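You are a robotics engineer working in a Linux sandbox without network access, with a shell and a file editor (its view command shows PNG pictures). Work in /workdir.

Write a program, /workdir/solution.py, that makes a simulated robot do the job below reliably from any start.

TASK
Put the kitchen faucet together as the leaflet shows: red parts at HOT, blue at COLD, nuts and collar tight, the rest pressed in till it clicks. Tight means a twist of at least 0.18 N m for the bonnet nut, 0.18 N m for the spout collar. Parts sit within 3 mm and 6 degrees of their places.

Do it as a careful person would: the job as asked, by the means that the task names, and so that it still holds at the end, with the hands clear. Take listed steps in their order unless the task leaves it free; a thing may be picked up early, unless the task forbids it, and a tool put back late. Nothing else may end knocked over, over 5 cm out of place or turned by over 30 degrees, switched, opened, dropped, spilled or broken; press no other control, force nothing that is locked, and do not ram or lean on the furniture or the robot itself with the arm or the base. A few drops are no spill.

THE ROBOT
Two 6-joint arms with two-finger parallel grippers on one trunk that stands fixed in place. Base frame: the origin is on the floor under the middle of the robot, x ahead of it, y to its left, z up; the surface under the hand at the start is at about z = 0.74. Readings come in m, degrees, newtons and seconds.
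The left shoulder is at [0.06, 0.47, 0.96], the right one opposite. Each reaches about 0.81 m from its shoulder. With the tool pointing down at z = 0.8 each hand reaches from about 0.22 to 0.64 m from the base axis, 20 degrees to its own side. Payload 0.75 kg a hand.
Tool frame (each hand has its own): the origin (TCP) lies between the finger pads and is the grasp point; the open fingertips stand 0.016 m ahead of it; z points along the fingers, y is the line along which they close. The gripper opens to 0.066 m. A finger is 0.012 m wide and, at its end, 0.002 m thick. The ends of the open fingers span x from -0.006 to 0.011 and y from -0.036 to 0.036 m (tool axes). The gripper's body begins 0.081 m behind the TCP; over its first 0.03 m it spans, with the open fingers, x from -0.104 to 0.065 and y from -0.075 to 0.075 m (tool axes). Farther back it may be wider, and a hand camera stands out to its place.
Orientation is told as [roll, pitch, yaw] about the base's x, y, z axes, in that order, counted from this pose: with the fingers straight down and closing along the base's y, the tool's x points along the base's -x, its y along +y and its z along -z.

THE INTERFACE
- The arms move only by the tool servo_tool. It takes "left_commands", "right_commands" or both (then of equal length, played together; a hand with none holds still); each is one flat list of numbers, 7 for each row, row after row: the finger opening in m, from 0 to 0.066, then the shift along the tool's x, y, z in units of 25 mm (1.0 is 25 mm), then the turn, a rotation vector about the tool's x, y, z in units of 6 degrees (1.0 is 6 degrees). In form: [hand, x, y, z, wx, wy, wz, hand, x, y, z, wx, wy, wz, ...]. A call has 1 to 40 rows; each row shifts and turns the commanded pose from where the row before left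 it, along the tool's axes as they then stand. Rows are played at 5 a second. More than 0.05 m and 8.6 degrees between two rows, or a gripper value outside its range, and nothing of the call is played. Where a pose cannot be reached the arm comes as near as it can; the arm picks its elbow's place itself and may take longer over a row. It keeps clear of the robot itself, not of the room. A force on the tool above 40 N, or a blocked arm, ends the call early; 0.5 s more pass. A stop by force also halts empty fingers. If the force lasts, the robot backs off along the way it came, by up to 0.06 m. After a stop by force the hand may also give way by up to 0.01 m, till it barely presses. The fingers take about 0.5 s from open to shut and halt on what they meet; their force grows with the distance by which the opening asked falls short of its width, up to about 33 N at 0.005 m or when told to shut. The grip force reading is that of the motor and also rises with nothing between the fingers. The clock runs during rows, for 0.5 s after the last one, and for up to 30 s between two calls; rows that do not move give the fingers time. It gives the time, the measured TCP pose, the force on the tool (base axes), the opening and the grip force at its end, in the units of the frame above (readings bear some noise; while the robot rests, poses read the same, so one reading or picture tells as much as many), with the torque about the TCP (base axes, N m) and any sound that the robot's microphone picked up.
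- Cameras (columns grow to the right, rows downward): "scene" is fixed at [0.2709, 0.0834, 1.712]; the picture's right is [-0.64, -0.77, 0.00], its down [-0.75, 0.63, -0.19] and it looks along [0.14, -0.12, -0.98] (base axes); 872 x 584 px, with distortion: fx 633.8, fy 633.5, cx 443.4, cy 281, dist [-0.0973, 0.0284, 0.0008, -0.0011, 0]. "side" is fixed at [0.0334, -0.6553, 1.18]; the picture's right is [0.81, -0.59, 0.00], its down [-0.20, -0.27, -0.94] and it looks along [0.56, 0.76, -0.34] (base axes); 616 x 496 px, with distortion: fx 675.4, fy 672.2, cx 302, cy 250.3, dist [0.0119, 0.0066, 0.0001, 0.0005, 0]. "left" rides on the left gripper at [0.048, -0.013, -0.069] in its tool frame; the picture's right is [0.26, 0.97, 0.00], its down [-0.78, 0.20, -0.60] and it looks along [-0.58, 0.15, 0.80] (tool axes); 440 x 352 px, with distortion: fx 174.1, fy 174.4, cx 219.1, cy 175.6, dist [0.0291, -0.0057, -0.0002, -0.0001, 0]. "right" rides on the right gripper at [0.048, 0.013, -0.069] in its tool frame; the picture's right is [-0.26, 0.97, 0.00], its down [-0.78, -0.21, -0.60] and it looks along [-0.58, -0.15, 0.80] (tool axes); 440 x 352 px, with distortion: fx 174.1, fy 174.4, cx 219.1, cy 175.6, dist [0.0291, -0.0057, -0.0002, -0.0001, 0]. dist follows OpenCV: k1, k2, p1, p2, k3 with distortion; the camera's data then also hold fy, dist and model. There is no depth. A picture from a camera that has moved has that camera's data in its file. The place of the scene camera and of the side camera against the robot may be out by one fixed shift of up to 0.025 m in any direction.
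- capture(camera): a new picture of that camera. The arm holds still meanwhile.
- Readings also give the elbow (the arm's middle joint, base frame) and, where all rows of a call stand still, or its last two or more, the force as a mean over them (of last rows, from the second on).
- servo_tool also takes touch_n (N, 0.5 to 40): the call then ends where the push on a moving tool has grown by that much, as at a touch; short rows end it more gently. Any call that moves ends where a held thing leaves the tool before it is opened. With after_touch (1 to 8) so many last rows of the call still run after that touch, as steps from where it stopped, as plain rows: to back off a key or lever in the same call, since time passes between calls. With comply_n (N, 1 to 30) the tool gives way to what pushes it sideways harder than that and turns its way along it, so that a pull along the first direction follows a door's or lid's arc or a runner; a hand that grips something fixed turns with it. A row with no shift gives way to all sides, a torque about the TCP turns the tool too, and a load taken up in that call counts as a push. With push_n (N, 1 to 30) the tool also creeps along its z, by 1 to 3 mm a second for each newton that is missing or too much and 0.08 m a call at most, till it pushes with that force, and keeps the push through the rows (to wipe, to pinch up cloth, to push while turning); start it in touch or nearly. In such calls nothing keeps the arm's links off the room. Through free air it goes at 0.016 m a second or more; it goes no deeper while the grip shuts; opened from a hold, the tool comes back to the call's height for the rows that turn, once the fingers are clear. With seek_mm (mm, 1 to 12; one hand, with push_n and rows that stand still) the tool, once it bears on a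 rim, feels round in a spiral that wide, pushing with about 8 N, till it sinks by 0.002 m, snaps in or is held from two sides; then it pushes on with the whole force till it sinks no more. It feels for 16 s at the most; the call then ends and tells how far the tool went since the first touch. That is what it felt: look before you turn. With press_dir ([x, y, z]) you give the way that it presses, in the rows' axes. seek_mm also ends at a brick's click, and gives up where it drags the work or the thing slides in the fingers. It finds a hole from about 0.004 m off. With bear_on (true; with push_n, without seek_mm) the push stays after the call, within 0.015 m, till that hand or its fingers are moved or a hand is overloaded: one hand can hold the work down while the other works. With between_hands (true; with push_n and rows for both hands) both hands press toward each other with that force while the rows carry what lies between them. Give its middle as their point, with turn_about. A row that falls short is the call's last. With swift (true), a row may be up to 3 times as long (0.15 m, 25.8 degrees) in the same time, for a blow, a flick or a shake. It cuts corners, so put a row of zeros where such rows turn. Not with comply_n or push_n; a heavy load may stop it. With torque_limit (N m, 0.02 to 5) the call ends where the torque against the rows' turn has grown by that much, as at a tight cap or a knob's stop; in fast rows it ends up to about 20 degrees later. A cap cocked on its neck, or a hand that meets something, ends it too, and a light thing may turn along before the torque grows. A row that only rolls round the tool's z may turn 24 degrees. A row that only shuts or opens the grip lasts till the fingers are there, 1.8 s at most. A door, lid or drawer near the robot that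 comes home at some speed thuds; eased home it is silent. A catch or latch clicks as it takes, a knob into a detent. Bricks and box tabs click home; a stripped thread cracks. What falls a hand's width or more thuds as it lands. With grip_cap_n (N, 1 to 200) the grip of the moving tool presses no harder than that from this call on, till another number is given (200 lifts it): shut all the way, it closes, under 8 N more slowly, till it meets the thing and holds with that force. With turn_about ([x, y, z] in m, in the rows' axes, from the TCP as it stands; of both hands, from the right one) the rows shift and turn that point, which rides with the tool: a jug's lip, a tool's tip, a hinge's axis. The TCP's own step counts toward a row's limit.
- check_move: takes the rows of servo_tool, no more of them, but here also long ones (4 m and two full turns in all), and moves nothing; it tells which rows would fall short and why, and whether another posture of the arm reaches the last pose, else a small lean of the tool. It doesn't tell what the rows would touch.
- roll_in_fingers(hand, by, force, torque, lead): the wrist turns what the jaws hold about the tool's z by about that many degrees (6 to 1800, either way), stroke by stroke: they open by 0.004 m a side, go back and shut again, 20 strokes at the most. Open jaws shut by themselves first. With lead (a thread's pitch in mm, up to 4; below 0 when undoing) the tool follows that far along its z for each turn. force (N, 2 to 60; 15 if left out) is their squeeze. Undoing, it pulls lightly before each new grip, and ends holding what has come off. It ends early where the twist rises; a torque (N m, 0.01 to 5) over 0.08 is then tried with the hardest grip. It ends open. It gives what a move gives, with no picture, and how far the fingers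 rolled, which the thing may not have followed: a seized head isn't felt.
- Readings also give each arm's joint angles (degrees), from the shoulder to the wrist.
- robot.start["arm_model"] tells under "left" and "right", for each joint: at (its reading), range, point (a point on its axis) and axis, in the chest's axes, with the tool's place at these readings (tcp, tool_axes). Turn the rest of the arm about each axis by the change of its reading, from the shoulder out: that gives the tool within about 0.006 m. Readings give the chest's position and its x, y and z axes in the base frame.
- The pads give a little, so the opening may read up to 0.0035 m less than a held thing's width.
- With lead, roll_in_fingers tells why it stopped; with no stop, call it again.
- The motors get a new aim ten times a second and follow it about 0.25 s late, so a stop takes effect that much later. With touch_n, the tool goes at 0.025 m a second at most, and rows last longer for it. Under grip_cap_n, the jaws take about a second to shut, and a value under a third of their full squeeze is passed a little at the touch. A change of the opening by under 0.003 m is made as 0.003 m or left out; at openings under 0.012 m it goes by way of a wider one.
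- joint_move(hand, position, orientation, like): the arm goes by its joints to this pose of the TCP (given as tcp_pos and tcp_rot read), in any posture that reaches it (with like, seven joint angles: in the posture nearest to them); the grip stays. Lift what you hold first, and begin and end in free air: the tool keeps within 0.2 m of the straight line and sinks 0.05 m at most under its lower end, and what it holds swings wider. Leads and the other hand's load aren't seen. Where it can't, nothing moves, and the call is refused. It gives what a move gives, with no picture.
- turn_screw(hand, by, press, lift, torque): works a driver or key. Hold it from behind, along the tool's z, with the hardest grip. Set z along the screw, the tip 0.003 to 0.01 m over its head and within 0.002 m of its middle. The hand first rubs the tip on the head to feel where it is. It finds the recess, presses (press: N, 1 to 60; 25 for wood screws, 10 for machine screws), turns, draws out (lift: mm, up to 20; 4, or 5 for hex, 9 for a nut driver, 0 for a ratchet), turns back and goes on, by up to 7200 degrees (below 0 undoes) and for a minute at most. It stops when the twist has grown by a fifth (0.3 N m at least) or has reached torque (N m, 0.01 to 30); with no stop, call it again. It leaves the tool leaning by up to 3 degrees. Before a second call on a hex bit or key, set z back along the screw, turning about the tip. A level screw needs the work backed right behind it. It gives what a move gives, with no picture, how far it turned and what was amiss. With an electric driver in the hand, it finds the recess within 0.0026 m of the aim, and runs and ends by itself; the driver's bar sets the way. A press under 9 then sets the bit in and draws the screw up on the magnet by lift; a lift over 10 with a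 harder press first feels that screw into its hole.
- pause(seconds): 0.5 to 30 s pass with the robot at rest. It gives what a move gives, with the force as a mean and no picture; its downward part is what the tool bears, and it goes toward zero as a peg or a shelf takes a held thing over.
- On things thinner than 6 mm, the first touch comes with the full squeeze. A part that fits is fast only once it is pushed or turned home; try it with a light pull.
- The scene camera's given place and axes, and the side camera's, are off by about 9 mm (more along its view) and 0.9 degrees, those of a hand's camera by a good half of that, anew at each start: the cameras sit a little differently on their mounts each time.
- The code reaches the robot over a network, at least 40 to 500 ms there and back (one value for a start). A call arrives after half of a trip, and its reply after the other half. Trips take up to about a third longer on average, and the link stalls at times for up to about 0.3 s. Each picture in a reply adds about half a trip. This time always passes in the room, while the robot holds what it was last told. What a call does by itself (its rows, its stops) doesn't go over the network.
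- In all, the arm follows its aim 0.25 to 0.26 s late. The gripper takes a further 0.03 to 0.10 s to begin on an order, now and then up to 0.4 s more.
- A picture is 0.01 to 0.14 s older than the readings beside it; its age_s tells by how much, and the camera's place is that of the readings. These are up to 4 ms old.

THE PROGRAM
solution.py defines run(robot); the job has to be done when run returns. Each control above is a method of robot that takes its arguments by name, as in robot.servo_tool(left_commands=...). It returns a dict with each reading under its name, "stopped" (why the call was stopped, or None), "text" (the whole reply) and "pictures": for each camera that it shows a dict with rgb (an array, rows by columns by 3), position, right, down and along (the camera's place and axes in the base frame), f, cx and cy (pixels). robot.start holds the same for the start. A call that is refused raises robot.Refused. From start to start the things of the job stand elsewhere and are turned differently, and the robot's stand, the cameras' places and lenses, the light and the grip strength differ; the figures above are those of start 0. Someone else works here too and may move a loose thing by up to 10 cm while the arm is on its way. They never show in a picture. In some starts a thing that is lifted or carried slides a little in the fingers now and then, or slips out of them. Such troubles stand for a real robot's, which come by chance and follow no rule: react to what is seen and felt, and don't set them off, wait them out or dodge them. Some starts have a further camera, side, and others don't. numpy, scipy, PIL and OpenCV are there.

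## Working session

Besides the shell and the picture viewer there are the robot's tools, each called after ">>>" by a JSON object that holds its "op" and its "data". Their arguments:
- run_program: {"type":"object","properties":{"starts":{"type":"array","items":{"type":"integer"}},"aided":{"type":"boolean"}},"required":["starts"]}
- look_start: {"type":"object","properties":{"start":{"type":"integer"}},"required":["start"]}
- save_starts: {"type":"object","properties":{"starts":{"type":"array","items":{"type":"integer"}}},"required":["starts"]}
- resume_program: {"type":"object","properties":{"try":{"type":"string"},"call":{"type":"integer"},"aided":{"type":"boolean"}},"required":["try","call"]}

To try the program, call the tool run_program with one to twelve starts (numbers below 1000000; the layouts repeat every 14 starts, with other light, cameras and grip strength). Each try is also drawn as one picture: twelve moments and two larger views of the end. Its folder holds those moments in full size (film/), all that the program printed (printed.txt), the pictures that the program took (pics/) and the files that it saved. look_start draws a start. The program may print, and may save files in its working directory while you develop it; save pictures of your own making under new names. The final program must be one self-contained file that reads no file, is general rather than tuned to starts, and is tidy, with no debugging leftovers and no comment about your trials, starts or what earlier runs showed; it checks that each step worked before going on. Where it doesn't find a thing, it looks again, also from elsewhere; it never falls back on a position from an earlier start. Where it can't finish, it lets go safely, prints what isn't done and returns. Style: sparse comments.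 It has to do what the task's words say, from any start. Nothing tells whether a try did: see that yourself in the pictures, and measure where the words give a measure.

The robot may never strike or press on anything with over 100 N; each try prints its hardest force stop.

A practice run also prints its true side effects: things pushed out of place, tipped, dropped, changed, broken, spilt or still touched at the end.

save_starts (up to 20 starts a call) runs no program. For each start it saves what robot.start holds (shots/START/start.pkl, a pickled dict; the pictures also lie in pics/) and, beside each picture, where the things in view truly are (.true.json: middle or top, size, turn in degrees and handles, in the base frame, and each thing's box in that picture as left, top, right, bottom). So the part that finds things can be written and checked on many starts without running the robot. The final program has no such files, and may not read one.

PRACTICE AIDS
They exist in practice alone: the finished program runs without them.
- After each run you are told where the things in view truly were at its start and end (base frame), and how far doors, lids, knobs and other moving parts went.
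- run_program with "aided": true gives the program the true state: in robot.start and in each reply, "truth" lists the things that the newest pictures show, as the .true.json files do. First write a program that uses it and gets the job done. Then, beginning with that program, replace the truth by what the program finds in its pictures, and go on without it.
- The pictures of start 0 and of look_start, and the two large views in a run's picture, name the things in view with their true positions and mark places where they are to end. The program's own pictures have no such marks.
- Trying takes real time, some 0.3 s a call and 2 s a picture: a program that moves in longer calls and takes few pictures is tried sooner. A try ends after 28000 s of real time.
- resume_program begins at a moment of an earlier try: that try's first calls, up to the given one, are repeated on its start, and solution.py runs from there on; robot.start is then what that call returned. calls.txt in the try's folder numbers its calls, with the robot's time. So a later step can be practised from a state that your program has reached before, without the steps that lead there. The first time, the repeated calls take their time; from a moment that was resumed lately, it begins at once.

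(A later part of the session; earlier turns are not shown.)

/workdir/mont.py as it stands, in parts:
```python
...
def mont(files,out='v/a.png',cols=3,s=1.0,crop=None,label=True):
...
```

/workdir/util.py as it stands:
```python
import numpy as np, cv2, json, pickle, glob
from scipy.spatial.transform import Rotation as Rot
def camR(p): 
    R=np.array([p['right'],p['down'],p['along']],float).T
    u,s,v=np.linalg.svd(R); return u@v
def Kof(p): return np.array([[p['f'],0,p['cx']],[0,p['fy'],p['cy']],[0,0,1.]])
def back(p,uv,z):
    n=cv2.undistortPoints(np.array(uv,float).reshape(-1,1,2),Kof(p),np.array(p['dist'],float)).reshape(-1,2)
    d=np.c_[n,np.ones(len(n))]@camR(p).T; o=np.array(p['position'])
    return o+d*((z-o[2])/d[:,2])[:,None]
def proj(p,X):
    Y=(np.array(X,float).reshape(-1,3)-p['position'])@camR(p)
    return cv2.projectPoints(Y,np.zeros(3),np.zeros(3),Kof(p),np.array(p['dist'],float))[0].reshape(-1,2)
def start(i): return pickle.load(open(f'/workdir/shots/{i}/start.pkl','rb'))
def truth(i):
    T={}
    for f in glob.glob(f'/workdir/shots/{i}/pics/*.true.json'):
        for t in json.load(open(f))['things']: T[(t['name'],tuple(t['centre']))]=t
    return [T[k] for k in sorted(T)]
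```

View /workdir/v/a.png

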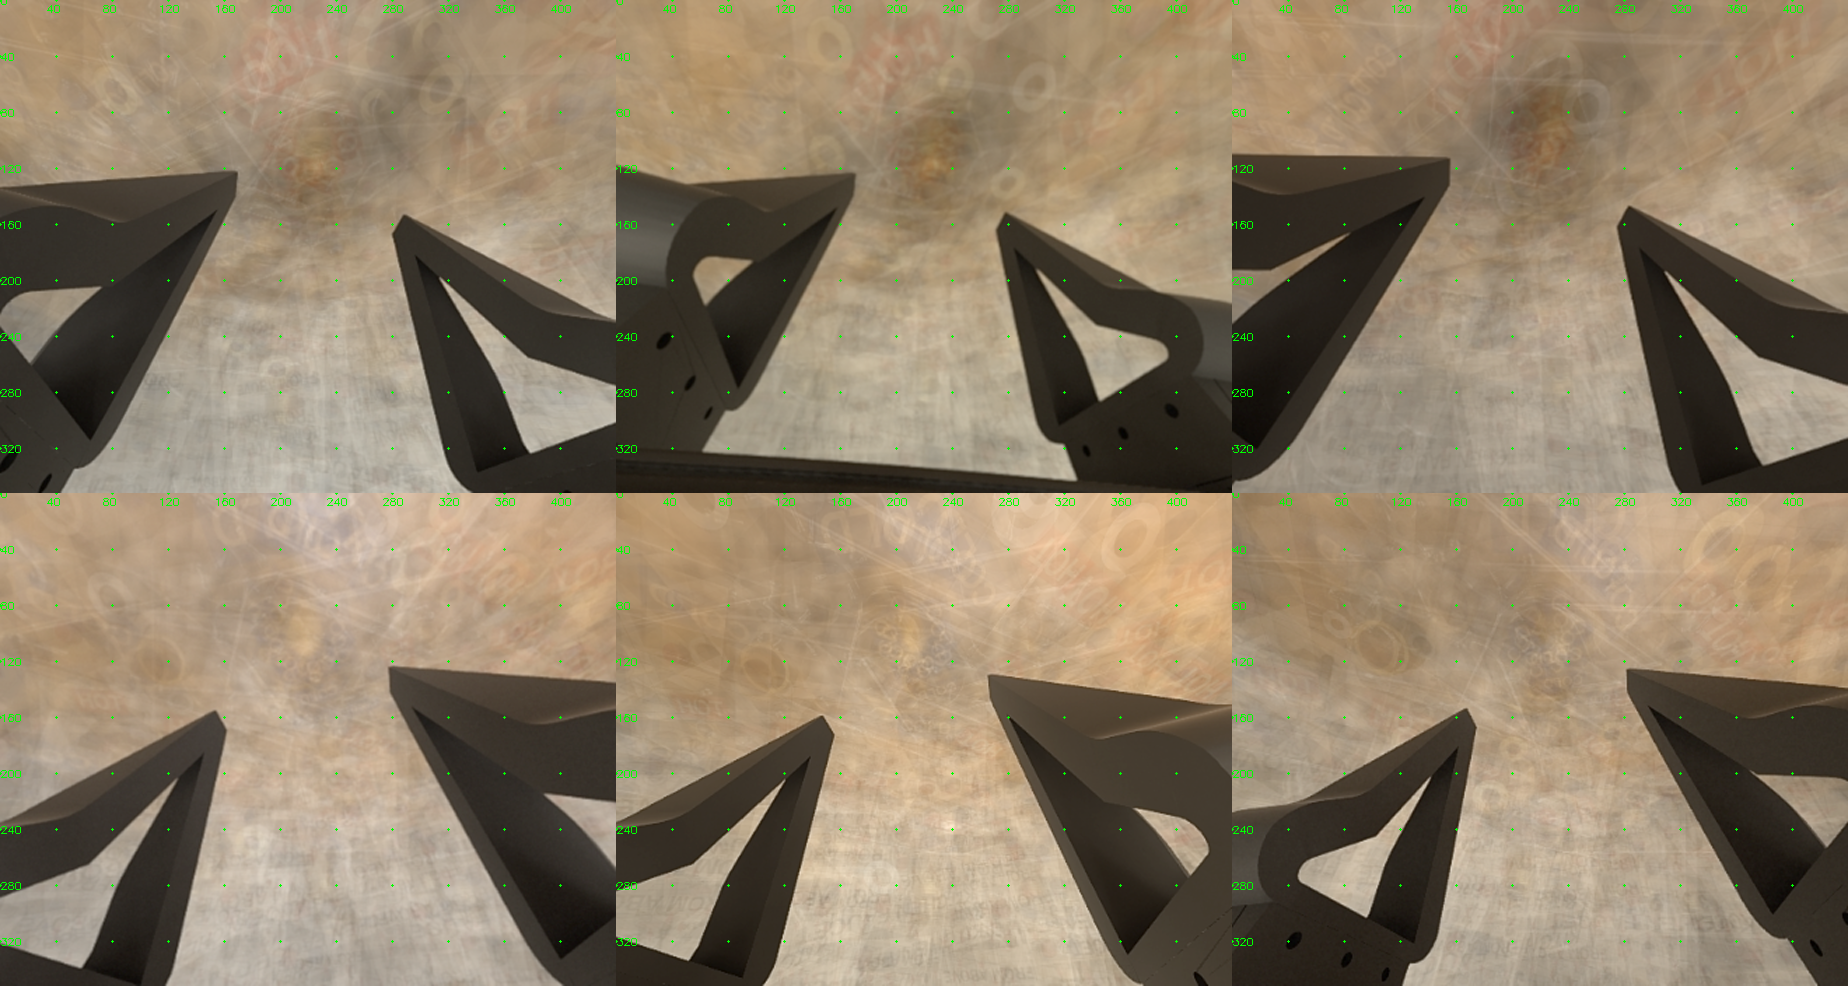

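```bash
mkdir -p /workdir/src; cd /workdir; cat > trk.py <<'EOF'
import numpy as np, cv2
from scipy.spatial.transform import Rotation as Rot
def expm(v): return cv2.Rodrigues(np.asarray(v,float))[0]
def logm(R): return Rot.from_matrix(R).as_rotvec()
def pose(R=np.eye(3),p=(0,0,0)):
    T=np.eye(4); T[:3,:3]=R; T[:3,3]=p; return T
def twist(v): return pose(expm(v[3:]),v[:3])
def untwist(T): return np.r_[T[:3,3],logm(T[:3,:3])]
def apply(T,P): return P@T[:3,:3].T+T[:3,3]
inv=np.linalg.inv
class Pic:
    def __init__(s,p,rgb=None):
        s.rgb=p['rgb'] if rgb is None else rgb
        s.im=cv2.GaussianBlur(s.rgb.astype(np.float32),(0,0),0.6)
        s.f=np.array([p['f'],p['fy']]); s.c=np.array([p['cx'],p['cy']]); s.k=np.array(p['dist'])
        u,_,v=np.linalg.svd(np.array([p['right'],p['down'],p['along']]).T)
        s.T=pose(u@v,p['position']); s.h,s.w=s.rgb.shape[:2]
        s.mask=np.ones((s.h,s.w),np.uint8)
    def px(s,X):
        z=np.maximum(X[...,2:],1e-4); n=np.clip(X[...,:2]/z,-1.9,1.9); x,y=n[...,0],n[...,1]; r=x*x+y*y; k=s.k
        g=1+r*(k[0]+r*k[1])
        return np.stack([x*g+2*k[2]*x*y+k[3]*(r+2*x*x),y*g+k[2]*(r+2*y*y)+2*k[3]*x*y],-1)*s.f+s.c
    def ok(s,X,u):
        i=np.round(u).astype(int)
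        good=(X[...,2]>0.008)&(i[...,0]>1)&(i[...,1]>1)&(i[...,0]<s.w-2)&(i[...,1]<s.h-2)
        return good&(s.mask[np.clip(i[...,1],0,s.h-1),np.clip(i[...,0],0,s.w-1)]>0)
    def sample(s,u,im=None):
        u=u.astype(np.float32)
        return cv2.remap(s.im if im is None else im,u[...,0],u[...,1],cv2.INTER_LINEAR,borderMode=cv2.BORDER_REPLICATE)
HUE=np.array([[0,0,0],[1,-.7,-.3],[-.8,0,.8],[.45,.45,-.9],[-.8,0,.8],[-.33,-.33,-.33]])
ANY,RED,BLUE,BRASS,GREY,DARK=range(6)
def probe(pic,u,n,kind,reach,fine):
    """n points outward"""
    st=0.5; s=np.arange(-reach-1,reach+1.01,st)
    t=np.c_[-n[:,1],n[:,0]]
    pr=sum(pic.sample(u[:,None]+n[:,None]*s[None,:,None]+a*t[:,None]) for a in(-1,0,1))/3
    lum=pr.mean(2)
    g=(pr[:,:-2]-pr[:,2:])/(lum.mean(1)[:,None,None]+15)
    e=np.linalg.norm(g,axis=2)/1.7
    ch=pr/(lum[...,None]+10); gc=ch[:,:-2]-ch[:,2:]
    h=np.einsum('nsc,nc->ns',gc,HUE[kind]); hd=np.einsum('nsc,nc->ns',g,HUE[kind])
    hue=(kind>0)&(kind<DARK)
    if fine: e=np.where((kind==RED)[:,None]|(kind==BLUE)[:,None]|(kind==DARK)[:,None],np.maximum(hd,0),e)
    else: e=np.where(hue[:,None],np.maximum(h,0),np.where((kind==DARK)[:,None],np.maximum(hd,0),e))
    s=s[1:-1]
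    pk=(e[:,1:-1]>=e[:,:-2])&(e[:,1:-1]>e[:,2:])
    sc=pk*np.sqrt(e[:,1:-1])*np.exp(-0.5*(s[1:-1]/(0.7*reach))**2)
    j=sc.argmax(1)+1; i=np.arange(len(u))
    a,b,c=e[i,j-1],e[i,j],e[i,j+1]
    d=s[j]+st*np.clip(0.5*(a-c)/np.minimum(a-2*b+c,-1e-9),-.5,.5)
    w=(sc.max(1)>0)*b**2/(b**2+0.05**2)
    return d,w
def line(a,b,out,kind,step=0.004):
    a,b=np.array(a,float),np.array(b,float); n=max(2,int(round(np.linalg.norm(b-a)/step)))
    P=a+(b-a)*((np.arange(n)+.5)/n)[:,None]; return P,np.tile((b-a)/np.linalg.norm(b-a),(n,1)),np.tile(out,(n,1)).astype(float),np.full(n,kind)
def ring(c,r,kind,n=32,sgn=1):
    a=np.arange(n)*2*np.pi/n; o=np.c_[np.cos(a),np.sin(a),0*a]
    return np.array(c)+r*o,np.c_[-np.sin(a),np.cos(a),0*a],o*sgn,np.full(n,kind)
def sides(c,r,z0,z1,eye,kind,step=0.002):
    d=eye[:2]-c[:2]; D=np.linalg.norm(d)
    if D<r*1.1: return []
    a=np.arctan2(d[1],d[0]); b=np.arccos(r/D); L=[]
    for t in(a+b,a-b):
        o=np.array([np.cos(t),np.sin(t),0]); p=np.r_[c[:2],0]+r*o
        L.append(line(p+[0,0,z0],p+[0,0,z1],o,kind,step))
    return L
def cat(L): return [np.concatenate(x) for x in zip(*L)]
def hit_cyl(P,eye,c,r,z0,z1):
    d=eye-P; q=P[:,:2]-c[:2]
    A=(d[:,:2]**2).sum(1)+1e-12; B=(q*d[:,:2]).sum(1); C=(q*q).sum(1)-r*r
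    D=np.sqrt(np.maximum(B*B-A*C,0)); dz=np.where(abs(d[:,2])<1e-9,1e-9,d[:,2])
    ta,tb=(z0-P[:,2])/dz,(z1-P[:,2])/dz
    lo=np.maximum(np.maximum((-B-D)/A,np.minimum(ta,tb)),0); hi=np.minimum(np.minimum((-B+D)/A,np.maximum(ta,tb)),1)
    return hi>lo
def hit_box(P,eye,lo,hi):
    d=eye-P; d=np.where(abs(d)<1e-9,1e-9,d); a,b=(np.array(lo)-P)/d,(np.array(hi)-P)/d
    return np.minimum(np.maximum(a,b).min(1),1)>np.maximum(np.minimum(a,b).max(1),0)
def normals(pic,T,E):
    X=apply(T,E[0]); u=pic.px(X); t=pic.px(apply(T,E[0]+1e-4*E[1]))-u; o=pic.px(apply(T,E[0]+1e-4*E[2]))-u
    n=np.c_[t[:,1],-t[:,0]]; n/=np.linalg.norm(n,axis=1)[:,None]+1e-12
    n*=np.where((n*o).sum(1)<0,-1,1)[:,None]
    return u,n,pic.ok(X,u)
def draw(pic,L,s=3,gamma=0.7):
    im=cv2.resize((255*(pic.rgb[...,::-1]/255.)**gamma).astype(np.uint8),None,fx=s,fy=s,interpolation=cv2.INTER_CUBIC)
    for u,col in L:
        for p in u: cv2.circle(im,tuple(np.round(((p+.5)*s-.5)*16).astype(int).tolist()),10,col,-1,cv2.LINE_AA,4)
    return im
EOF
cat > fauc.py <<'EOF'
from trk import *
G=dict(a=.065,b=.16,zs=.792,th=.016,lb=-.038,lf=-.0586,li=.0767,lo=.127,py=.1016,zp=.836,zm=.835,ro=.0135,ri=.0098,rmo=.0155,rmi=.012,ze=.806,ew=.03)
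def faucet(eye,g=G):
    a,b,zs=g['a'],g['b'],g['zs']; L=[]
    C=[(a,b),(a,-b),(-a,-b),(-a,b)]
    for i in range(4):
        p,q=np.array(C[i]),np.array(C[(i+1)%4]); o=np.r_[(p+q)/np.linalg.norm(p+q),0]
        if (eye[:2]-p)@o[:2]>0:
            L.append(line([*p,zs-g['th']],[*q,zs-g['th']],o*.1-[0,0,1],GREY,.006))
        else: L.append(line([*p,zs],[*q,zs],o,GREY,.005))
    for s,k in((1,RED),(-1,BLUE)):
        C=np.array([(g['lb'],s*g['li'],zs),(g['lb'],s*g['lo'],zs),(g['lf'],s*g['lo'],zs),(g['lf'],s*g['li'],zs)])
        for i in range(4):
            p,q=C[i],C[(i+1)%4]; L.append(line(p,q,(p+q)/2-C.mean(0),k,.0025))
    ports=[(np.array([0,s*g['py'],g['zp']]),g['ro'],g['ri']) for s in(1,-1)]+[(np.array([0,0,g['zm']]),g['rmo'],g['rmi'])]
    for c,ro,ri in ports:
        R=ring(c,ro,BRASS); far=(R[2]@(eye-c)-ro)<0; R[3][~far]=ANY
        L+=[R,ring(c,ri,ANY)]+sides(c,ro,g['ze']+.003,c[2]-.002,eye,BRASS)
    E=cat(L); hid=hit_box(E[0],eye,(-g['ew']-.001,-.135,zs),(g['ew']+.001,.135,g['ze']+.001))
    for c,ro,ri in ports: hid|=hit_cyl(E[0],eye,c,ro-.0004,zs,c[2]-.0004)
    return E,~hid
def track(pic,T,model,prior=(0.02,0.1),reaches=(12,9,6,4,3,2,1.5,1.5)):
    """T: camera pose in model frame"""
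    x=np.zeros(6); S=np.diag(1/np.repeat(prior,3)**2)
    for reach in reaches:
        Tc=T@twist(x); E,vis=model(Tc[:3,3]); u,n,ok=normals(pic,inv(Tc),E); ok&=vis
        if ok.sum()<10: return None
        P=E[0][ok]; u,n=u[ok],n[ok]; d,w=probe(pic,u,n,E[3][ok],reach,reach<2.5); tg=u+n*d[:,None]
        f=lambda x:((pic.px(apply(inv(T@twist(x)),P))-tg)*n).sum(1)
        for it in range(4):
            r=f(x); J=np.stack([(f(x+e*1e-5)-r)/1e-5 for e in np.eye(6)],1)
            sg=max(0.3,reach*0.25); W=w/(1+(r/sg)**2)**(1 if it<2 else 2)/(sg*2)**2
            H=J.T@(J*W[:,None]); x=x-np.linalg.solve(H+S,J.T@(W*r)+S@x)
    r=f(x)
    return T@twist(x),H,dict(u=u,tg=tg,r=r,w=w,ok=ok,n=n,q=float((w*(abs(r)<.8)).mean()))
EOF
cat > t1.py <<'EOF'
from fauc import *
from mont import mont
import pickle,sys
from util import *
def load(run):
    log=pickle.load(open(f'runs/{run}/log.pkl','rb')); out=[]; r=None; prev=[]
    for n,k,x in log:
        if 'left_tcp_pos' in x: r=x; prev.append(x)
        if n=='capture' and k['camera'] in('left','right'): out.append((k['camera'],Pic(x['pictures'][k['camera']]),r,x['cmd'][k['camera']],list(prev)))
    return log,out
def coarse(pic,T,model,span,step):
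    best=(-1,None)
    E,vis=model(T[:3,3]); u,n,ok=normals(pic,inv(T),E); 
    im=cv2.GaussianBlur(pic.im,(0,0),1.5); ch=im/(im.mean(2,keepdims=True)+10)
    gx,gy=cv2.Sobel(ch,cv2.CV_32F,1,0)/8*pic.mask[...,None],cv2.Sobel(ch,cv2.CV_32F,0,1)/8*pic.mask[...,None]
    m=vis&(E[3]>0)&(apply(inv(T),E[0])[:,2]>.02); P=E[0][m]; H=HUE[E[3][m]]; n=n[m]
    X=np.array([[0,0,0,a,b,c] for a in np.arange(-span,span+1e-6,step) for b in np.arange(-span,span+1e-6,step) for c in np.arange(-span,span+1e-6,step*1.5)])
    Ts=np.array([T@twist(x) for x in X]); Y=np.einsum('kni,kij->knj',P[None]-Ts[:,None,:3,3],Ts[:,:3,:3]); U=pic.px(Y)
    g=-((pic.sample(U,gx)*n[:,:1]+pic.sample(U,gy)*n[:,1:])*H).sum(2)*pic.ok(Y,U)
    sc=np.sqrt(np.clip(g,0,.1)).sum(1)
    return Ts[sc.argmax()]
if __name__=='__main__':
  res={}
  for run in sys.argv[1:]:
    log,V=load(run)
    for h in('left','right'):
        m=np.mean([v[1].rgb for v in V if v[0]==h],0).mean(2); mx=np.percentile([v[1].im.mean(2) for v in V if v[0]==h],85,axis=0)
        fm=cv2.dilate((mx<55).astype(np.uint8),np.ones((7,7),np.uint8))
        for v in V:
            if v[0]==h: v[1].mask=1-fm
    F=pose(p={'0':(.511,0,0),'1':(.51,.01,0),'3':(.495,0,0)}[run[-1]]); ims=[]; out=[]
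    for h,pic,r,cmd,prev in V:
        T=inv(F)@pic.T; best=None
        T1=coarse(pic,T,faucet,.13,.015)
        for k in range(12):
            rs=np.random.RandomState(k)
            d=np.r_[rs.randn(3)*.007*(k>0),0,0,0]; d[3],d[4]=d[1]/.14,-d[0]/.14
            o=track(pic,T1@twist(d),faucet)
            if o and (best is None or o[2]['q']*len(o[2]['u'])>best[2]['q']*len(best[2]['u'])): best=o
        Tc,H,o=best; out.append((h,Tc,H,o['q'],len(o['u'])))
        D=F@Tc@inv(pic.T)
        print(h[0],len(o['u']),round(o['q'],2),(((F@Tc)[:3,3]-pic.T[:3,3])*1000).round(1),np.degrees(logm(D[:3,:3])).round(1),np.degrees(np.sqrt(np.diag(inv(H+np.eye(6)))[3:].sum())).round(2)) if run[-1]=='0' else 0
        good=abs(o['r'])<.8
        ims.append(draw(pic,[(o['u'][good],(0,255,0)),(o['u'][~good],(0,0,255))],2))
    pickle.dump(out,open(f'runs/{run}/poses.pkl','wb'))
    if run[-1]=='0': mont([ims[i] for i in (3,8,12,20)],cols=2)
EOF
time python3 t1.py 003_start0 003_start1 003_start3
```

```text
l 316 0.65 [7.7 0.8 5.3] [0.3 2.2 3.6] 0.44
l 254 0.67 [7.9 1.  5.7] [0.1 2.1 3.7] 0.33
l 321 0.63 [ 2.4 -1.9  4.9] [0.3 1.9 3.8] 0.41
l 503 0.65 [-0.8  2.7  4. ] [-0.3  2.5  3.7] 0.23
l 326 0.66 [-4.3  8.7  3.8] [0.1 2.3 3.7] 0.24
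l 211 0.63 [10.9 -0.8  3.2] [1.7 1.9 4. ] 0.44
l 204 0.63 [10.7  9.7  4.2] [0.5 2.4 3.7] 0.35
l 302 0.68 [2.8 0.2 5.9] [-0.7  2.7  3.6] 0.24
l 245 0.58 [3.6 0.4 6. ] [-0.7  2.8  3.9] 0.21
l 181 0.5 [ 8.2 -2.2  5.9] [0.4 3.4 5.1] 0.28
l 387 0.6 [-0.1  1.6  6.2] [-1.   3.6  3.6] 0.16
l 301 0.63 [1.5 2.4 3.5] [-1.3  2.9  3.3] 0.21
l 224 0.57 [2.7 2.8 1.5] [-2.   2.1  3. ] 0.2
l 259 0.6 [8.3 2.  2.6] [-1.1  1.9  4.2] 0.16
l 253 0.62 [-0.3  5.4  7.6] [-0.8  4.5  3. ] 0.22
l 457 0.63 [3.1 1.8 3.3] [-0.1  2.5  3.6] 0.24
l 326 0.63 [ 6.7  2.7 10.3] [0.3 4.7 4. ] 0.38
l 248 0.66 [13.7 -4.1  5.4] [1.9 2.8 6. ] 0.66
l 257 0.59 [6.8 2.4 0.6] [-0.5  2.9  4.2] 0.56
l 292 0.63 [8.3 0.8 4. ] [0.6 2.4 4.6] 0.46
l 425 0.68 [ 6.9 15.9 -1.2] [-0.4  4.   4.2] 0.21
l 331 0.61 [ 7.9 17.  -2.7] [-0.3  4.2  3.8] 0.19
r 331 0.63 [ 0.7 -0.4  3.6] [ 3.9  1.3 -3.2] 0.37
r 311 0.56 [ 1.4 -2.1  3.7] [ 4.2  0.9 -2.9] 0.35
r 333 0.62 [-1.5  1.2  1. ] [ 4.   0.9 -3.3] 0.42
r 518 0.6 [-4.2 -0.6 -0.5] [ 4.1  1.2 -3.3] 0.24
r 343 0.6 [-7.  -2.9  0.3] [ 3.7  1.2 -3.4] 0.26
r 277 0.63 [ 3.5 -0.9  4.1] [ 3.1  0.9 -3.3] 0.38
r 203 0.57 [ 0.7 -5.8  5.3] [ 3.5  0.9 -3.1] 0.45
r 322 0.62 [ 0.2 -0.4  3.2] [ 4.5  1.1 -3.1] 0.24
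r 267 0.58 [ 0.7 -0.   2.5] [ 4.5  1.  -3.8] 0.18
r 206 0.52 [4.8 1.1 5.1] [ 3.6  2.7 -4.4] 0.31
r 386 0.54 [-0.4 -0.4  3.5] [ 4.4  1.1 -4.3] 0.18
r 324 0.64 [-0.4 -0.7  4.2] [ 4.8  1.4 -3.3] 0.24
r 227 0.53 [ 1.6 -1.3  2. ] [ 5.4  1.  -3.1] 0.3
r 294 0.6 [ 3.  -2.   2.7] [ 4.5  1.6 -2.8] 0.15
r 284 0.57 [-1.4 -3.3  7.8] [ 3.9  1.8 -4.6] 0.26
r 425 0.59 [0.  0.6 2.2] [ 4.1  2.  -3.4] 0.27
r 269 0.62 [ 10.   -5.8 -10.9] [ 5.8  0.5 -1.5] 0.53
r 294 0.66 [3.6 2.1 2.2] [ 2.4  2.  -4.7] 0.58
r 196 0.59 [4.3 0.3 4.4] [ 4.2  3.4 -3.8] 0.72
r 297 0.65 [-3.4  8.8 -3. ] [ 2.6 -0.2 -6.4] 0.55
r 507 0.58 [ -0.6 -11.5  -0. ] [ 4.5  1.6 -3.3] 0.18
r 329 0.62 [  2.3 -11.9  -0.3] [ 4.4  2.8 -3.1] 0.19
real	1m40.563s
user	1m38.818s
sys	0m3.189s
```

View /workdir/v/a.png

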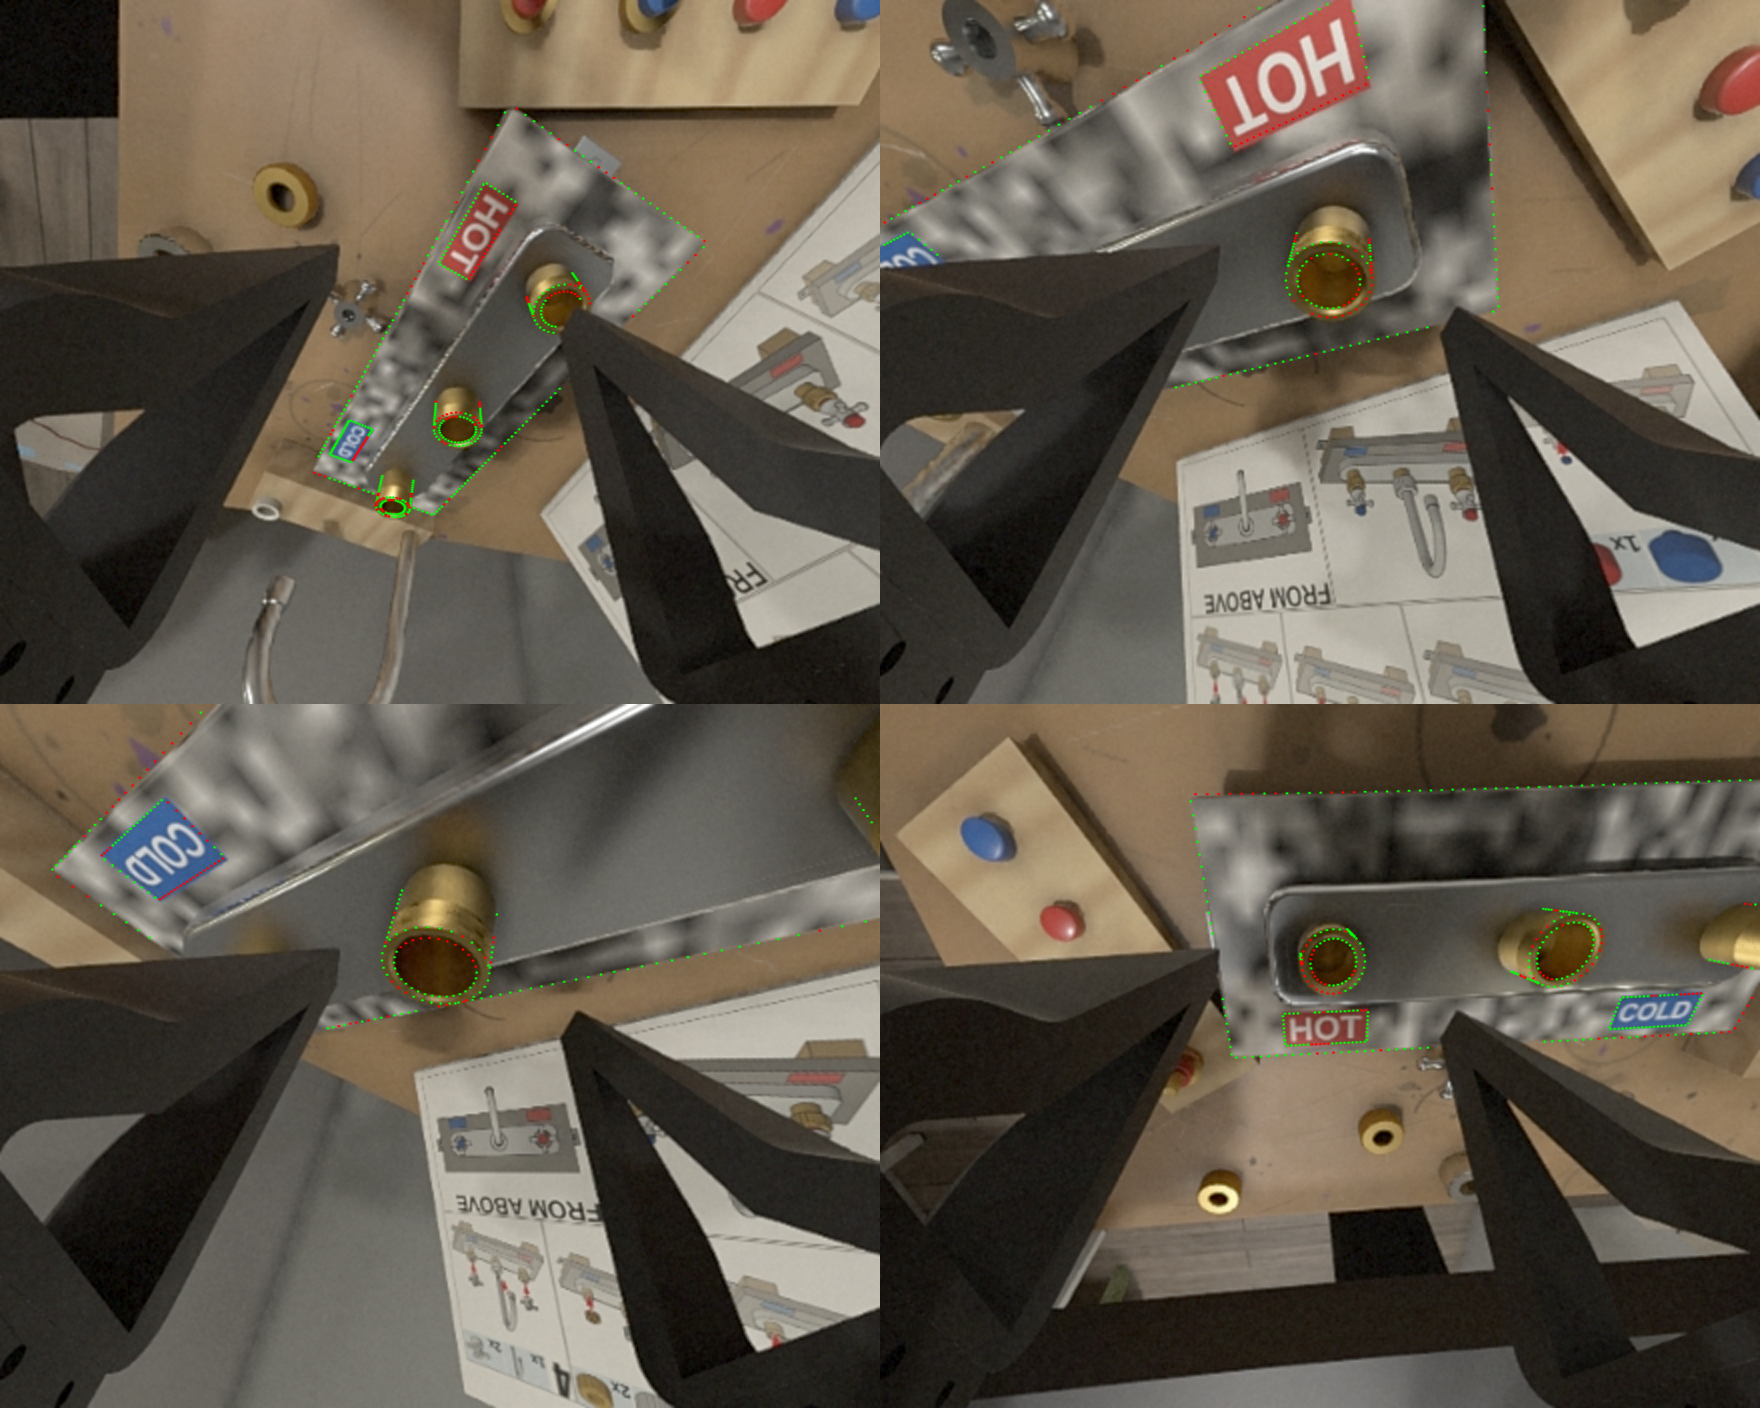

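```bash
cd /workdir; cat > t2.py <<'EOF'
from t1 import *
import fauc
def masks(V):
    for h in('left','right'):
        mx=np.percentile([v[1].im.mean(2) for v in V if v[0]==h],85,axis=0)
        fm=cv2.dilate((mx<55).astype(np.uint8),np.ones((7,7),np.uint8))
        for v in V:
            if v[0]==h: v[1].mask=1-fm
RUNS=['003_start0','003_start1','003_start3']
def alldata():
    D=[]
    for run in RUNS:
        log,V=load(run); masks(V); P=pickle.load(open(f'runs/{run}/poses.pkl','rb'))
        D+=[dict(run=run,h=v[0],pic=v[1],r=v[2],cmd=v[3],prev=v[4],T=p[1],H=p[2],q=p[3]) for v,p in zip(V,P)]
    return D
def savep(D):
    for run in RUNS: pickle.dump([(d['h'],d['T'],d['H'],d['q'],0) for d in D if d['run']==run],open(f'runs/{run}/poses.pkl','wb'))
def rz(D,c,rs,zs,norm=True):
    """edge evidence of circles about the vertical axis at c"""
    a=np.arange(48)*2*np.pi/48; o=np.c_[np.cos(a),np.sin(a),0*a]; acc=0; cnt=0
    P=(c[None,None,None]+rs[None,:,None,None]*o[None,None]+zs[:,None,None,None]*np.array([0,0,1.]))
    for d in D:
        pic=d['pic']; Ti=inv(d['T']); X=apply(Ti,P); u=pic.px(X); ok=pic.ok(X,u)
        t=np.roll(u,-1,2)-np.roll(u,1,2); n=np.stack([t[...,1],-t[...,0]],-1); n/=np.linalg.norm(n,axis=-1,keepdims=True)+1e-9
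        sh=u.shape[:3]; f=lambda v:pic.sample(v.reshape(sh[0],-1,2)).reshape(*sh,3)
        A,B=f(u+.5*n),f(u-.5*n); e=np.linalg.norm(A-B,axis=-1)/((A+B).mean(-1)/2+15)/1.7
        acc=acc+(np.minimum(e,.25)*ok).sum(2); cnt=cnt+ok.sum(2)
    return acc/(cnt+1)
def showrz(m,rs,zs,s=6,title=''):
    im=cv2.applyColorMap(np.uint8(255*(m-m.min())/(m.max()-m.min()))[::-1],cv2.COLORMAP_INFERNO); im=cv2.resize(im,None,fx=s,fy=s,interpolation=cv2.INTER_NEAREST)
    from scipy.ndimage import maximum_filter
    pk=np.argwhere((m==maximum_filter(m,7))&(m>m.min()+.4*(m.max()-m.min())))
    print(title,sorted([(round(float(m[i,j]),3),round(float(rs[j]*1000),2),round(float(zs[i]*1000),1)) for i,j in pk],reverse=True)[:8])
    cv2.putText(im,title,(3,14),0,.5,(0,255,0),1); return im
if __name__=='__main__':
    D=alldata(); keys=['a','b','th','lb','lf','li','lo','zp','zm','ro','ri','rmo','rmi']; g=dict(G)
    for it in range(6):
        A=np.zeros((len(keys),)*2); B=np.zeros(len(keys))
        for d in D:
            pic=d['pic']; T,H,o=track(pic,d['T'],lambda e:faucet(e,g),reaches=(3,2,1.5) if it<3 else (2,1.5)); d.update(T=T,H=H,q=o['q'])
            E=faucet(T[:3,3],g)[0]; ok=o['ok']; f=lambda T,P:((pic.px(apply(inv(T),P[ok]))-o['tg'])*o['n']).sum(1)
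            r=f(T,E[0]); Jg=[]
            try:
                for k in keys: Jg.append((f(T,faucet(T[:3,3],{**g,k:g[k]+1e-6})[0][0])-r)/1e-6)
            except Exception: continue
            Jg=np.stack(Jg,1); J=np.stack([(f(T@twist(e*1e-5),E[0])-r)/1e-5 for e in np.eye(6)],1); W=o['w']/(1+(r/(.8 if it<3 else .5))**2)**2
            Hp=inv(J.T@(J*W[:,None])+np.eye(6)); C=Jg.T@(J*W[:,None])
            A+=Jg.T@(Jg*W[:,None])-C@Hp@C.T; B+=Jg.T@(W*r)-C@Hp@J.T@(W*r)
        dx=-np.linalg.solve(A+np.eye(len(keys))*1e4,B)*1.5
        for k,x in zip(keys,dx): g[k]+=x
        print({k:round(float(g[k])*1000,2) for k in keys},np.mean([d['q'] for d in D]).round(3))
    savep(D)
    rs=np.arange(.004,.02,.0002); zs=np.arange(.795,.845,.0004); N=[d for d in D]
    mont([showrz(rz([d for d in D if np.linalg.norm(d['T'][:3,3]-[0,y,.83])<.16],np.array([0,y,0.]),rs,zs),rs,zs,title=str(y)) for y in(.1016,0,-.1016)])
EOF
time python3 t2.py
```

```text
{'a': 65.0, 'b': 160.0, 'th': 16.0, 'lb': -38.0, 'lf': -58.6, 'li': 76.7, 'lo': 127.0, 'zp': 836.0, 'zm': 835.0, 'ro': 13.5, 'ri': 9.8, 'rmo': 15.5, 'rmi': 12.0} 0.602Traceback (most recent call last):
  File "/workdir/t2.py", line 42, in <module>
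    r=f(T,E[0]); Jg=[]
  File "/workdir/t2.py", line 41, in <lambda>
    E=faucet(T[:3,3],g)[0]; ok=o['ok']; f=lambda T,P:((pic.px(apply(inv(T),P[ok]))-o['tg'])*o['n']).sum(1)
                                                                           ~^^^^
IndexError: boolean index did not match indexed array along axis 0; size of axis is 545 but size of corresponding boolean axis is 556

real	0m4.347s
user	0m4.174s
sys	0m0.355s
```

```bash
cd /workdir; sed -i 's/return T@twist(x),H,dict(u=u,/return T@twist(x),H,dict(eye=Tc[:3,3],u=u,/' fauc.py; sed -i 's/n=max(2,int(round(np.linalg.norm(b-a)\/step)))/n=max(2,int(np.linalg.norm(b-a)\/step+.437))/' trk.py; sed -i "s/faucet(T\[:3,3\],g)\[0\]/faucet(o['eye'],g)[0]/; s/faucet(T\[:3,3\],{/faucet(o['eye'],{/" t2.py; time python3 t2.py
```

```text
{'a': 64.75, 'b': 159.77, 'th': 16.6, 'lb': -36.83, 'lf': -58.86, 'li': 76.74, 'lo': 127.01, 'zp': 836.26, 'zm': 835.54, 'ro': 13.67, 'ri': 10.0, 'rmo': 15.44, 'rmi': 12.17} 0.602
{'a': 64.52, 'b': 159.4, 'th': 17.04, 'lb': -36.71, 'lf': -58.78, 'li': 76.65, 'lo': 126.79, 'zp': 836.28, 'zm': 835.8, 'ro': 13.8, 'ri': 10.1, 'rmo': 15.43, 'rmi': 12.25} 0.691
{'a': 64.4, 'b': 159.19, 'th': 17.79, 'lb': -36.7, 'lf': -58.75, 'li': 76.59, 'lo': 126.68, 'zp': 836.24, 'zm': 835.91, 'ro': 13.89, 'ri': 10.15, 'rmo': 15.43, 'rmi': 12.24} 0.713
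{'a': 64.36, 'b': 159.12, 'th': 18.54, 'lb': -36.72, 'lf': -58.74, 'li': 76.58, 'lo': 126.64, 'zp': 836.19, 'zm': 835.95, 'ro': 13.92, 'ri': 10.14, 'rmo': 15.44, 'rmi': 12.21} 0.72
{'a': 64.34, 'b': 159.07, 'th': 19.14, 'lb': -36.73, 'lf': -58.75, 'li': 76.57, 'lo': 126.62, 'zp': 836.17, 'zm': 835.99, 'ro': 13.94, 'ri': 10.13, 'rmo': 15.45, 'rmi': 12.2} 0.727
{'a': 64.33, 'b': 159.04, 'th': 19.43, 'lb': -36.73, 'lf': -58.75, 'li': 76.56, 'lo': 126.61, 'zp': 836.16, 'zm': 836.01, 'ro': 13.95, 'ri': 10.13, 'rmo': 15.45, 'rmi': 12.19} 0.731
0.1016 [(0.206, 10.2, 836.2), (0.141, 14.0, 837.0), (0.101, 14.0, 826.6)]
0 [(0.192, 12.2, 835.8), (0.141, 15.4, 837.0), (0.121, 15.8, 833.0), (0.109, 15.6, 811.4), (0.098, 16.0, 827.0)]
-0.1016 [(0.197, 10.2, 836.2), (0.143, 14.0, 837.0), (0.103, 14.0, 811.0), (0.102, 14.0, 826.6)]
real	0m24.112s
user	0m23.960s
sys	0m0.592s
```

View /workdir/v/a.png

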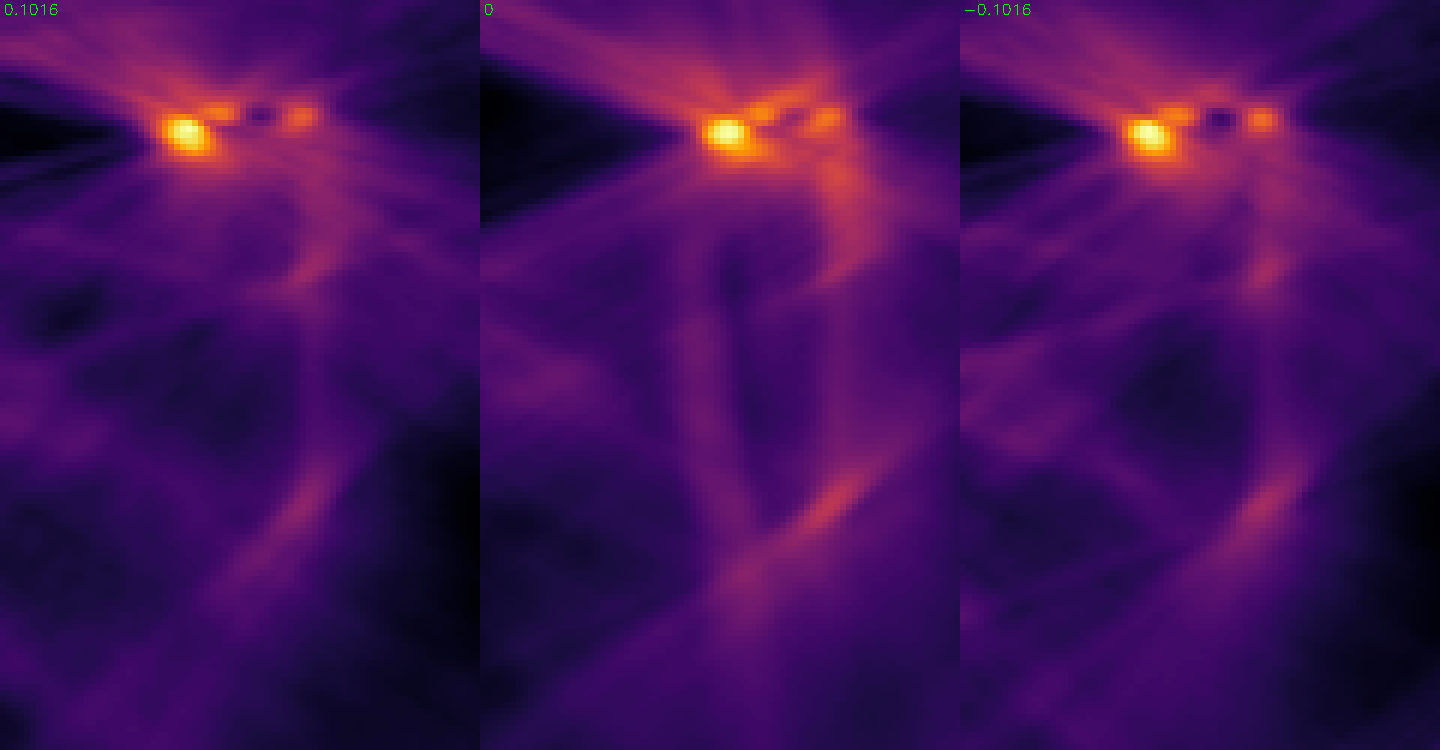

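```bash
cd /workdir; sed -i 's/^G=.*/G=dict(a=.0643,b=.159,zs=.792,th=.02,lb=-.03673,lf=-.05875,li=.0766,lo=.1266,py=.1016,zp=.8362,zm=.836,ro=.01395,ri=.01013,rmo=.01545,rmi=.0122,ze=.811,ew=.03)/' fauc.py
cat > kin.py <<'EOF'
from trk import *
R0=np.diag([-1.,1,-1])
def rot(rpy): return Rot.from_euler('xyz',rpy,degrees=True).as_matrix()@R0
JI=[0,1,3,4,5,6]
class Kin:
    def __init__(s,start,h):
        m=start['arm_model'][h]; C=pose(np.array(start['chest axes']).T,start['chest position'])
        s.q0=np.radians(m['at'])[JI]; s.pt=apply(C,np.array(m['point'])[JI]); s.ax=np.array(m['axis'])[JI]@C[:3,:3].T; s.ax/=np.linalg.norm(s.ax,axis=1)[:,None]
        u,_,v=np.linalg.svd(np.array(m['tool_axes']).T); s.T0=C@pose(u@v,m['tcp']); s.lim=np.radians(m['range'])[JI]
    def fk(s,q):
        T=np.eye(4); pt=[];ax=[]
        for p,a,d in zip(s.pt,s.ax,q-s.q0):
            pt.append(apply(T,p)); ax.append(T[:3,:3]@a); R=expm(a*d); T=T@pose(R,p-R@p)
        return T@s.T0,np.array(pt),np.array(ax)
    def jac(s,q):
        T,pt,ax=s.fk(q); return T,np.r_[np.cross(ax,T[:3,3]-pt).T,ax.T]
    def ik(s,Tg,q):
        for i in range(30):
            T,J=s.jac(q); e=np.r_[Tg[:3,3]-T[:3,3],logm(Tg[:3,:3]@T[:3,:3].T)]
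            q=q+np.clip(np.linalg.solve(J.T@J+1e-7*np.eye(6),J.T@e),-.3,.3)
            if abs(e).max()<1e-6: break
        return q
EOF
cat > t3.py <<'EOF'
from t2 import *
from kin import *
np.set_printoptions(precision=2,suppress=True,linewidth=170)
D=alldata()
for run in RUNS:
  st=pickle.load(open(f'runs/{run}/log.pkl','rb'))[0][2]
  for h in('left','right'):
    K=Kin(st,h); a=[];b=[];c=[]
    for d in D:
        if d['run']==run and d['h']==h:
            r=d['r']; q=np.radians(r[h+'_joint angles'])[JI]; T=K.fk(q)[0]; Tr=pose(rot(r[h+'_tcp_rot']),r[h+'_tcp_pos'])
            a.append(untwist(inv(T)@Tr)); b.append(untwist(inv(Tr)@d['pic'].T))
            qc=K.ik(pose(d['cmd'][1],d['cmd'][0]),q)
            if run==RUNS[0] and h=='left': print(np.degrees(q),np.degrees(qc-q))
    S=np.r_[[1000]*3,[57.3]*3]
    print(run,h,np.mean(a,0)*S,np.std(a,0)*S,'|',np.mean(b,0)*S,np.std(b,0)*S)
EOF
python3 t3.py
```

```text
[47.3 30.7 62.6 -0.1 88.1 47.2] [ 0.11 -0.42 -1.1   0.13  0.15  0.16]
[43.7 40.4 55.2 -0.1 86.1 43.7] [-0.22 -0.4  -1.03  0.13 -0.23 -0.27]
[43.7 40.7 54.8 -0.2 85.9  3.9] [-0.22 -0.69 -0.65  0.2  -0.01 -0.46]
[ 43.7  40.7  54.8   0.   85.9 -36.3] [-0.21 -0.69 -0.66 -0.03 -0.02 -0.25]
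[ 43.7  40.8  54.7  -0.2  86.2 -86.3] [-0.2  -0.79 -0.54  0.15 -0.36 -0.25]
[43.7 40.9 54.7 -0.2 85.7 83.4] [-0.22 -0.91 -0.51  0.24  0.13  0.03]
[ 43.7  40.9  54.8  -0.1  85.8 133.1] [-0.21 -0.93 -0.59  0.13 -0.02  0.34]
[39.8 43.6 52.2 -0.1 76.  -0.4] [-0.42 -0.4  -1.34  0.21 -0.01 -0.28]
[39.8 45.6 57.  -0.1 68.1 -0.4] [-0.42 -0.46 -0.07  0.21 -0.12 -0.3 ]
[ 42.8  42.4  67.9 -12.5  55.9  38.2] [ 0.29 -2.22  0.   -0.54 -0.2   0.67]
[ 36.   40.9  68.4  13.1  56.3 -39.7] [-0.37 -0.55 -0.81  0.32 -0.18 -0.66]
[46.5 46.5 50.7 -0.9 56.4  1.6] [-0.05 -0.11 -1.85  0.09  0.41  0.08]
[46.5 49.1 54.6 -1.  49.1  1.7] [-0.05 -0.42 -0.37  0.1   0.05  0.12]
[ 52.3  53.   49.4 -24.8  57.1  51.8] [ 0.25 -0.55 -1.06 -0.41  0.09  0.38]
[ 40.5  52.1  51.2  23.8  55.3 -49.3] [-0.22 -0.53 -1.15  0.5  -0.03 -0.36]
[52.9 48.2 49.3 -0.6 74.9  2.7] [-0.2  -1.68 -0.74  0.11  0.08  0.04]
[57.8 42.8 69.6 -1.7 59.9  8.4] [ 0.13 -2.03 -0.58  0.12  0.45  0.15]
[ 60.4  36.6  84.6 -10.2  56.4  65.8] [ 0.32 -1.96 -0.06 -0.24 -0.04  0.33]
[62.1 46.3 68.  -4.7 42.5 10.1] [-0.23 -0.41 -1.34  0.43  0.24 -0.77]
[ 51.8  20.3 110.2  -5.6  42.   25.3] [-0.23 -1.56 -0.06  0.15 -0.01 -0.01]
[  41.6   40.1   59.3   -5.7   68.1 -157.1] [-0.32 -0.57 -1.05 -0.12  0.17 -0.18]
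[  50.2   50.    47.9  -13.    59.2 -151.3] [-0.5  -0.7  -0.66 -0.34 -0.86  0.44]
003_start0 left [-0.08 -0.01 -0.07 -0.   -0.01 -0.01] [0.22 0.29 0.34 0.04 0.04 0.05] | [ 48.09 -12.72 -68.58 -31.15 -23.94  72.44] [0.32 0.18 0.14 0.05 0.09 0.03]
003_start0 right [-0.06 -0.08  0.   -0.02  0.   -0.01] [0.29 0.29 0.32 0.04 0.07 0.05] | [ 47.82  13.05 -68.89 -25.7  -33.36 100.79] [0.28 0.44 0.22 0.05 0.05 0.04]
003_start1 left [ 0.01 -0.13  0.01  0.01 -0.01 -0.01] [0.27 0.25 0.37 0.06 0.05 0.06] | [ 47.86 -12.74 -68.25 -31.18 -23.96  72.44] [0.33 0.39 0.16 0.1  0.05 0.05]
003_start1 right [ 0.08 -0.08  0.04  0.01  0.02 -0.  ] [0.26 0.24 0.29 0.05 0.04 0.05] | [ 48.27  12.34 -68.91 -25.74 -33.35 100.78] [0.47 0.72 0.22 0.07 0.09 0.1 ]
003_start3 left [ 0.01  0.02  0.01 -0.01 -0.01 -0.01] [0.25 0.29 0.32 0.06 0.06 0.06] | [ 48.08 -12.67 -68.66 -31.14 -23.95  72.45] [0.27 0.23 0.16 0.07 0.04 0.03]
003_start3 right [ 0.02 -0.09  0.08 -0.    0.01  0.  ] [0.32 0.23 0.3  0.04 0.05 0.05] | [ 47.63  12.65 -68.83 -25.7  -33.33 100.81] [0.49 0.5  0.25 0.05 0.06 0.04]
```

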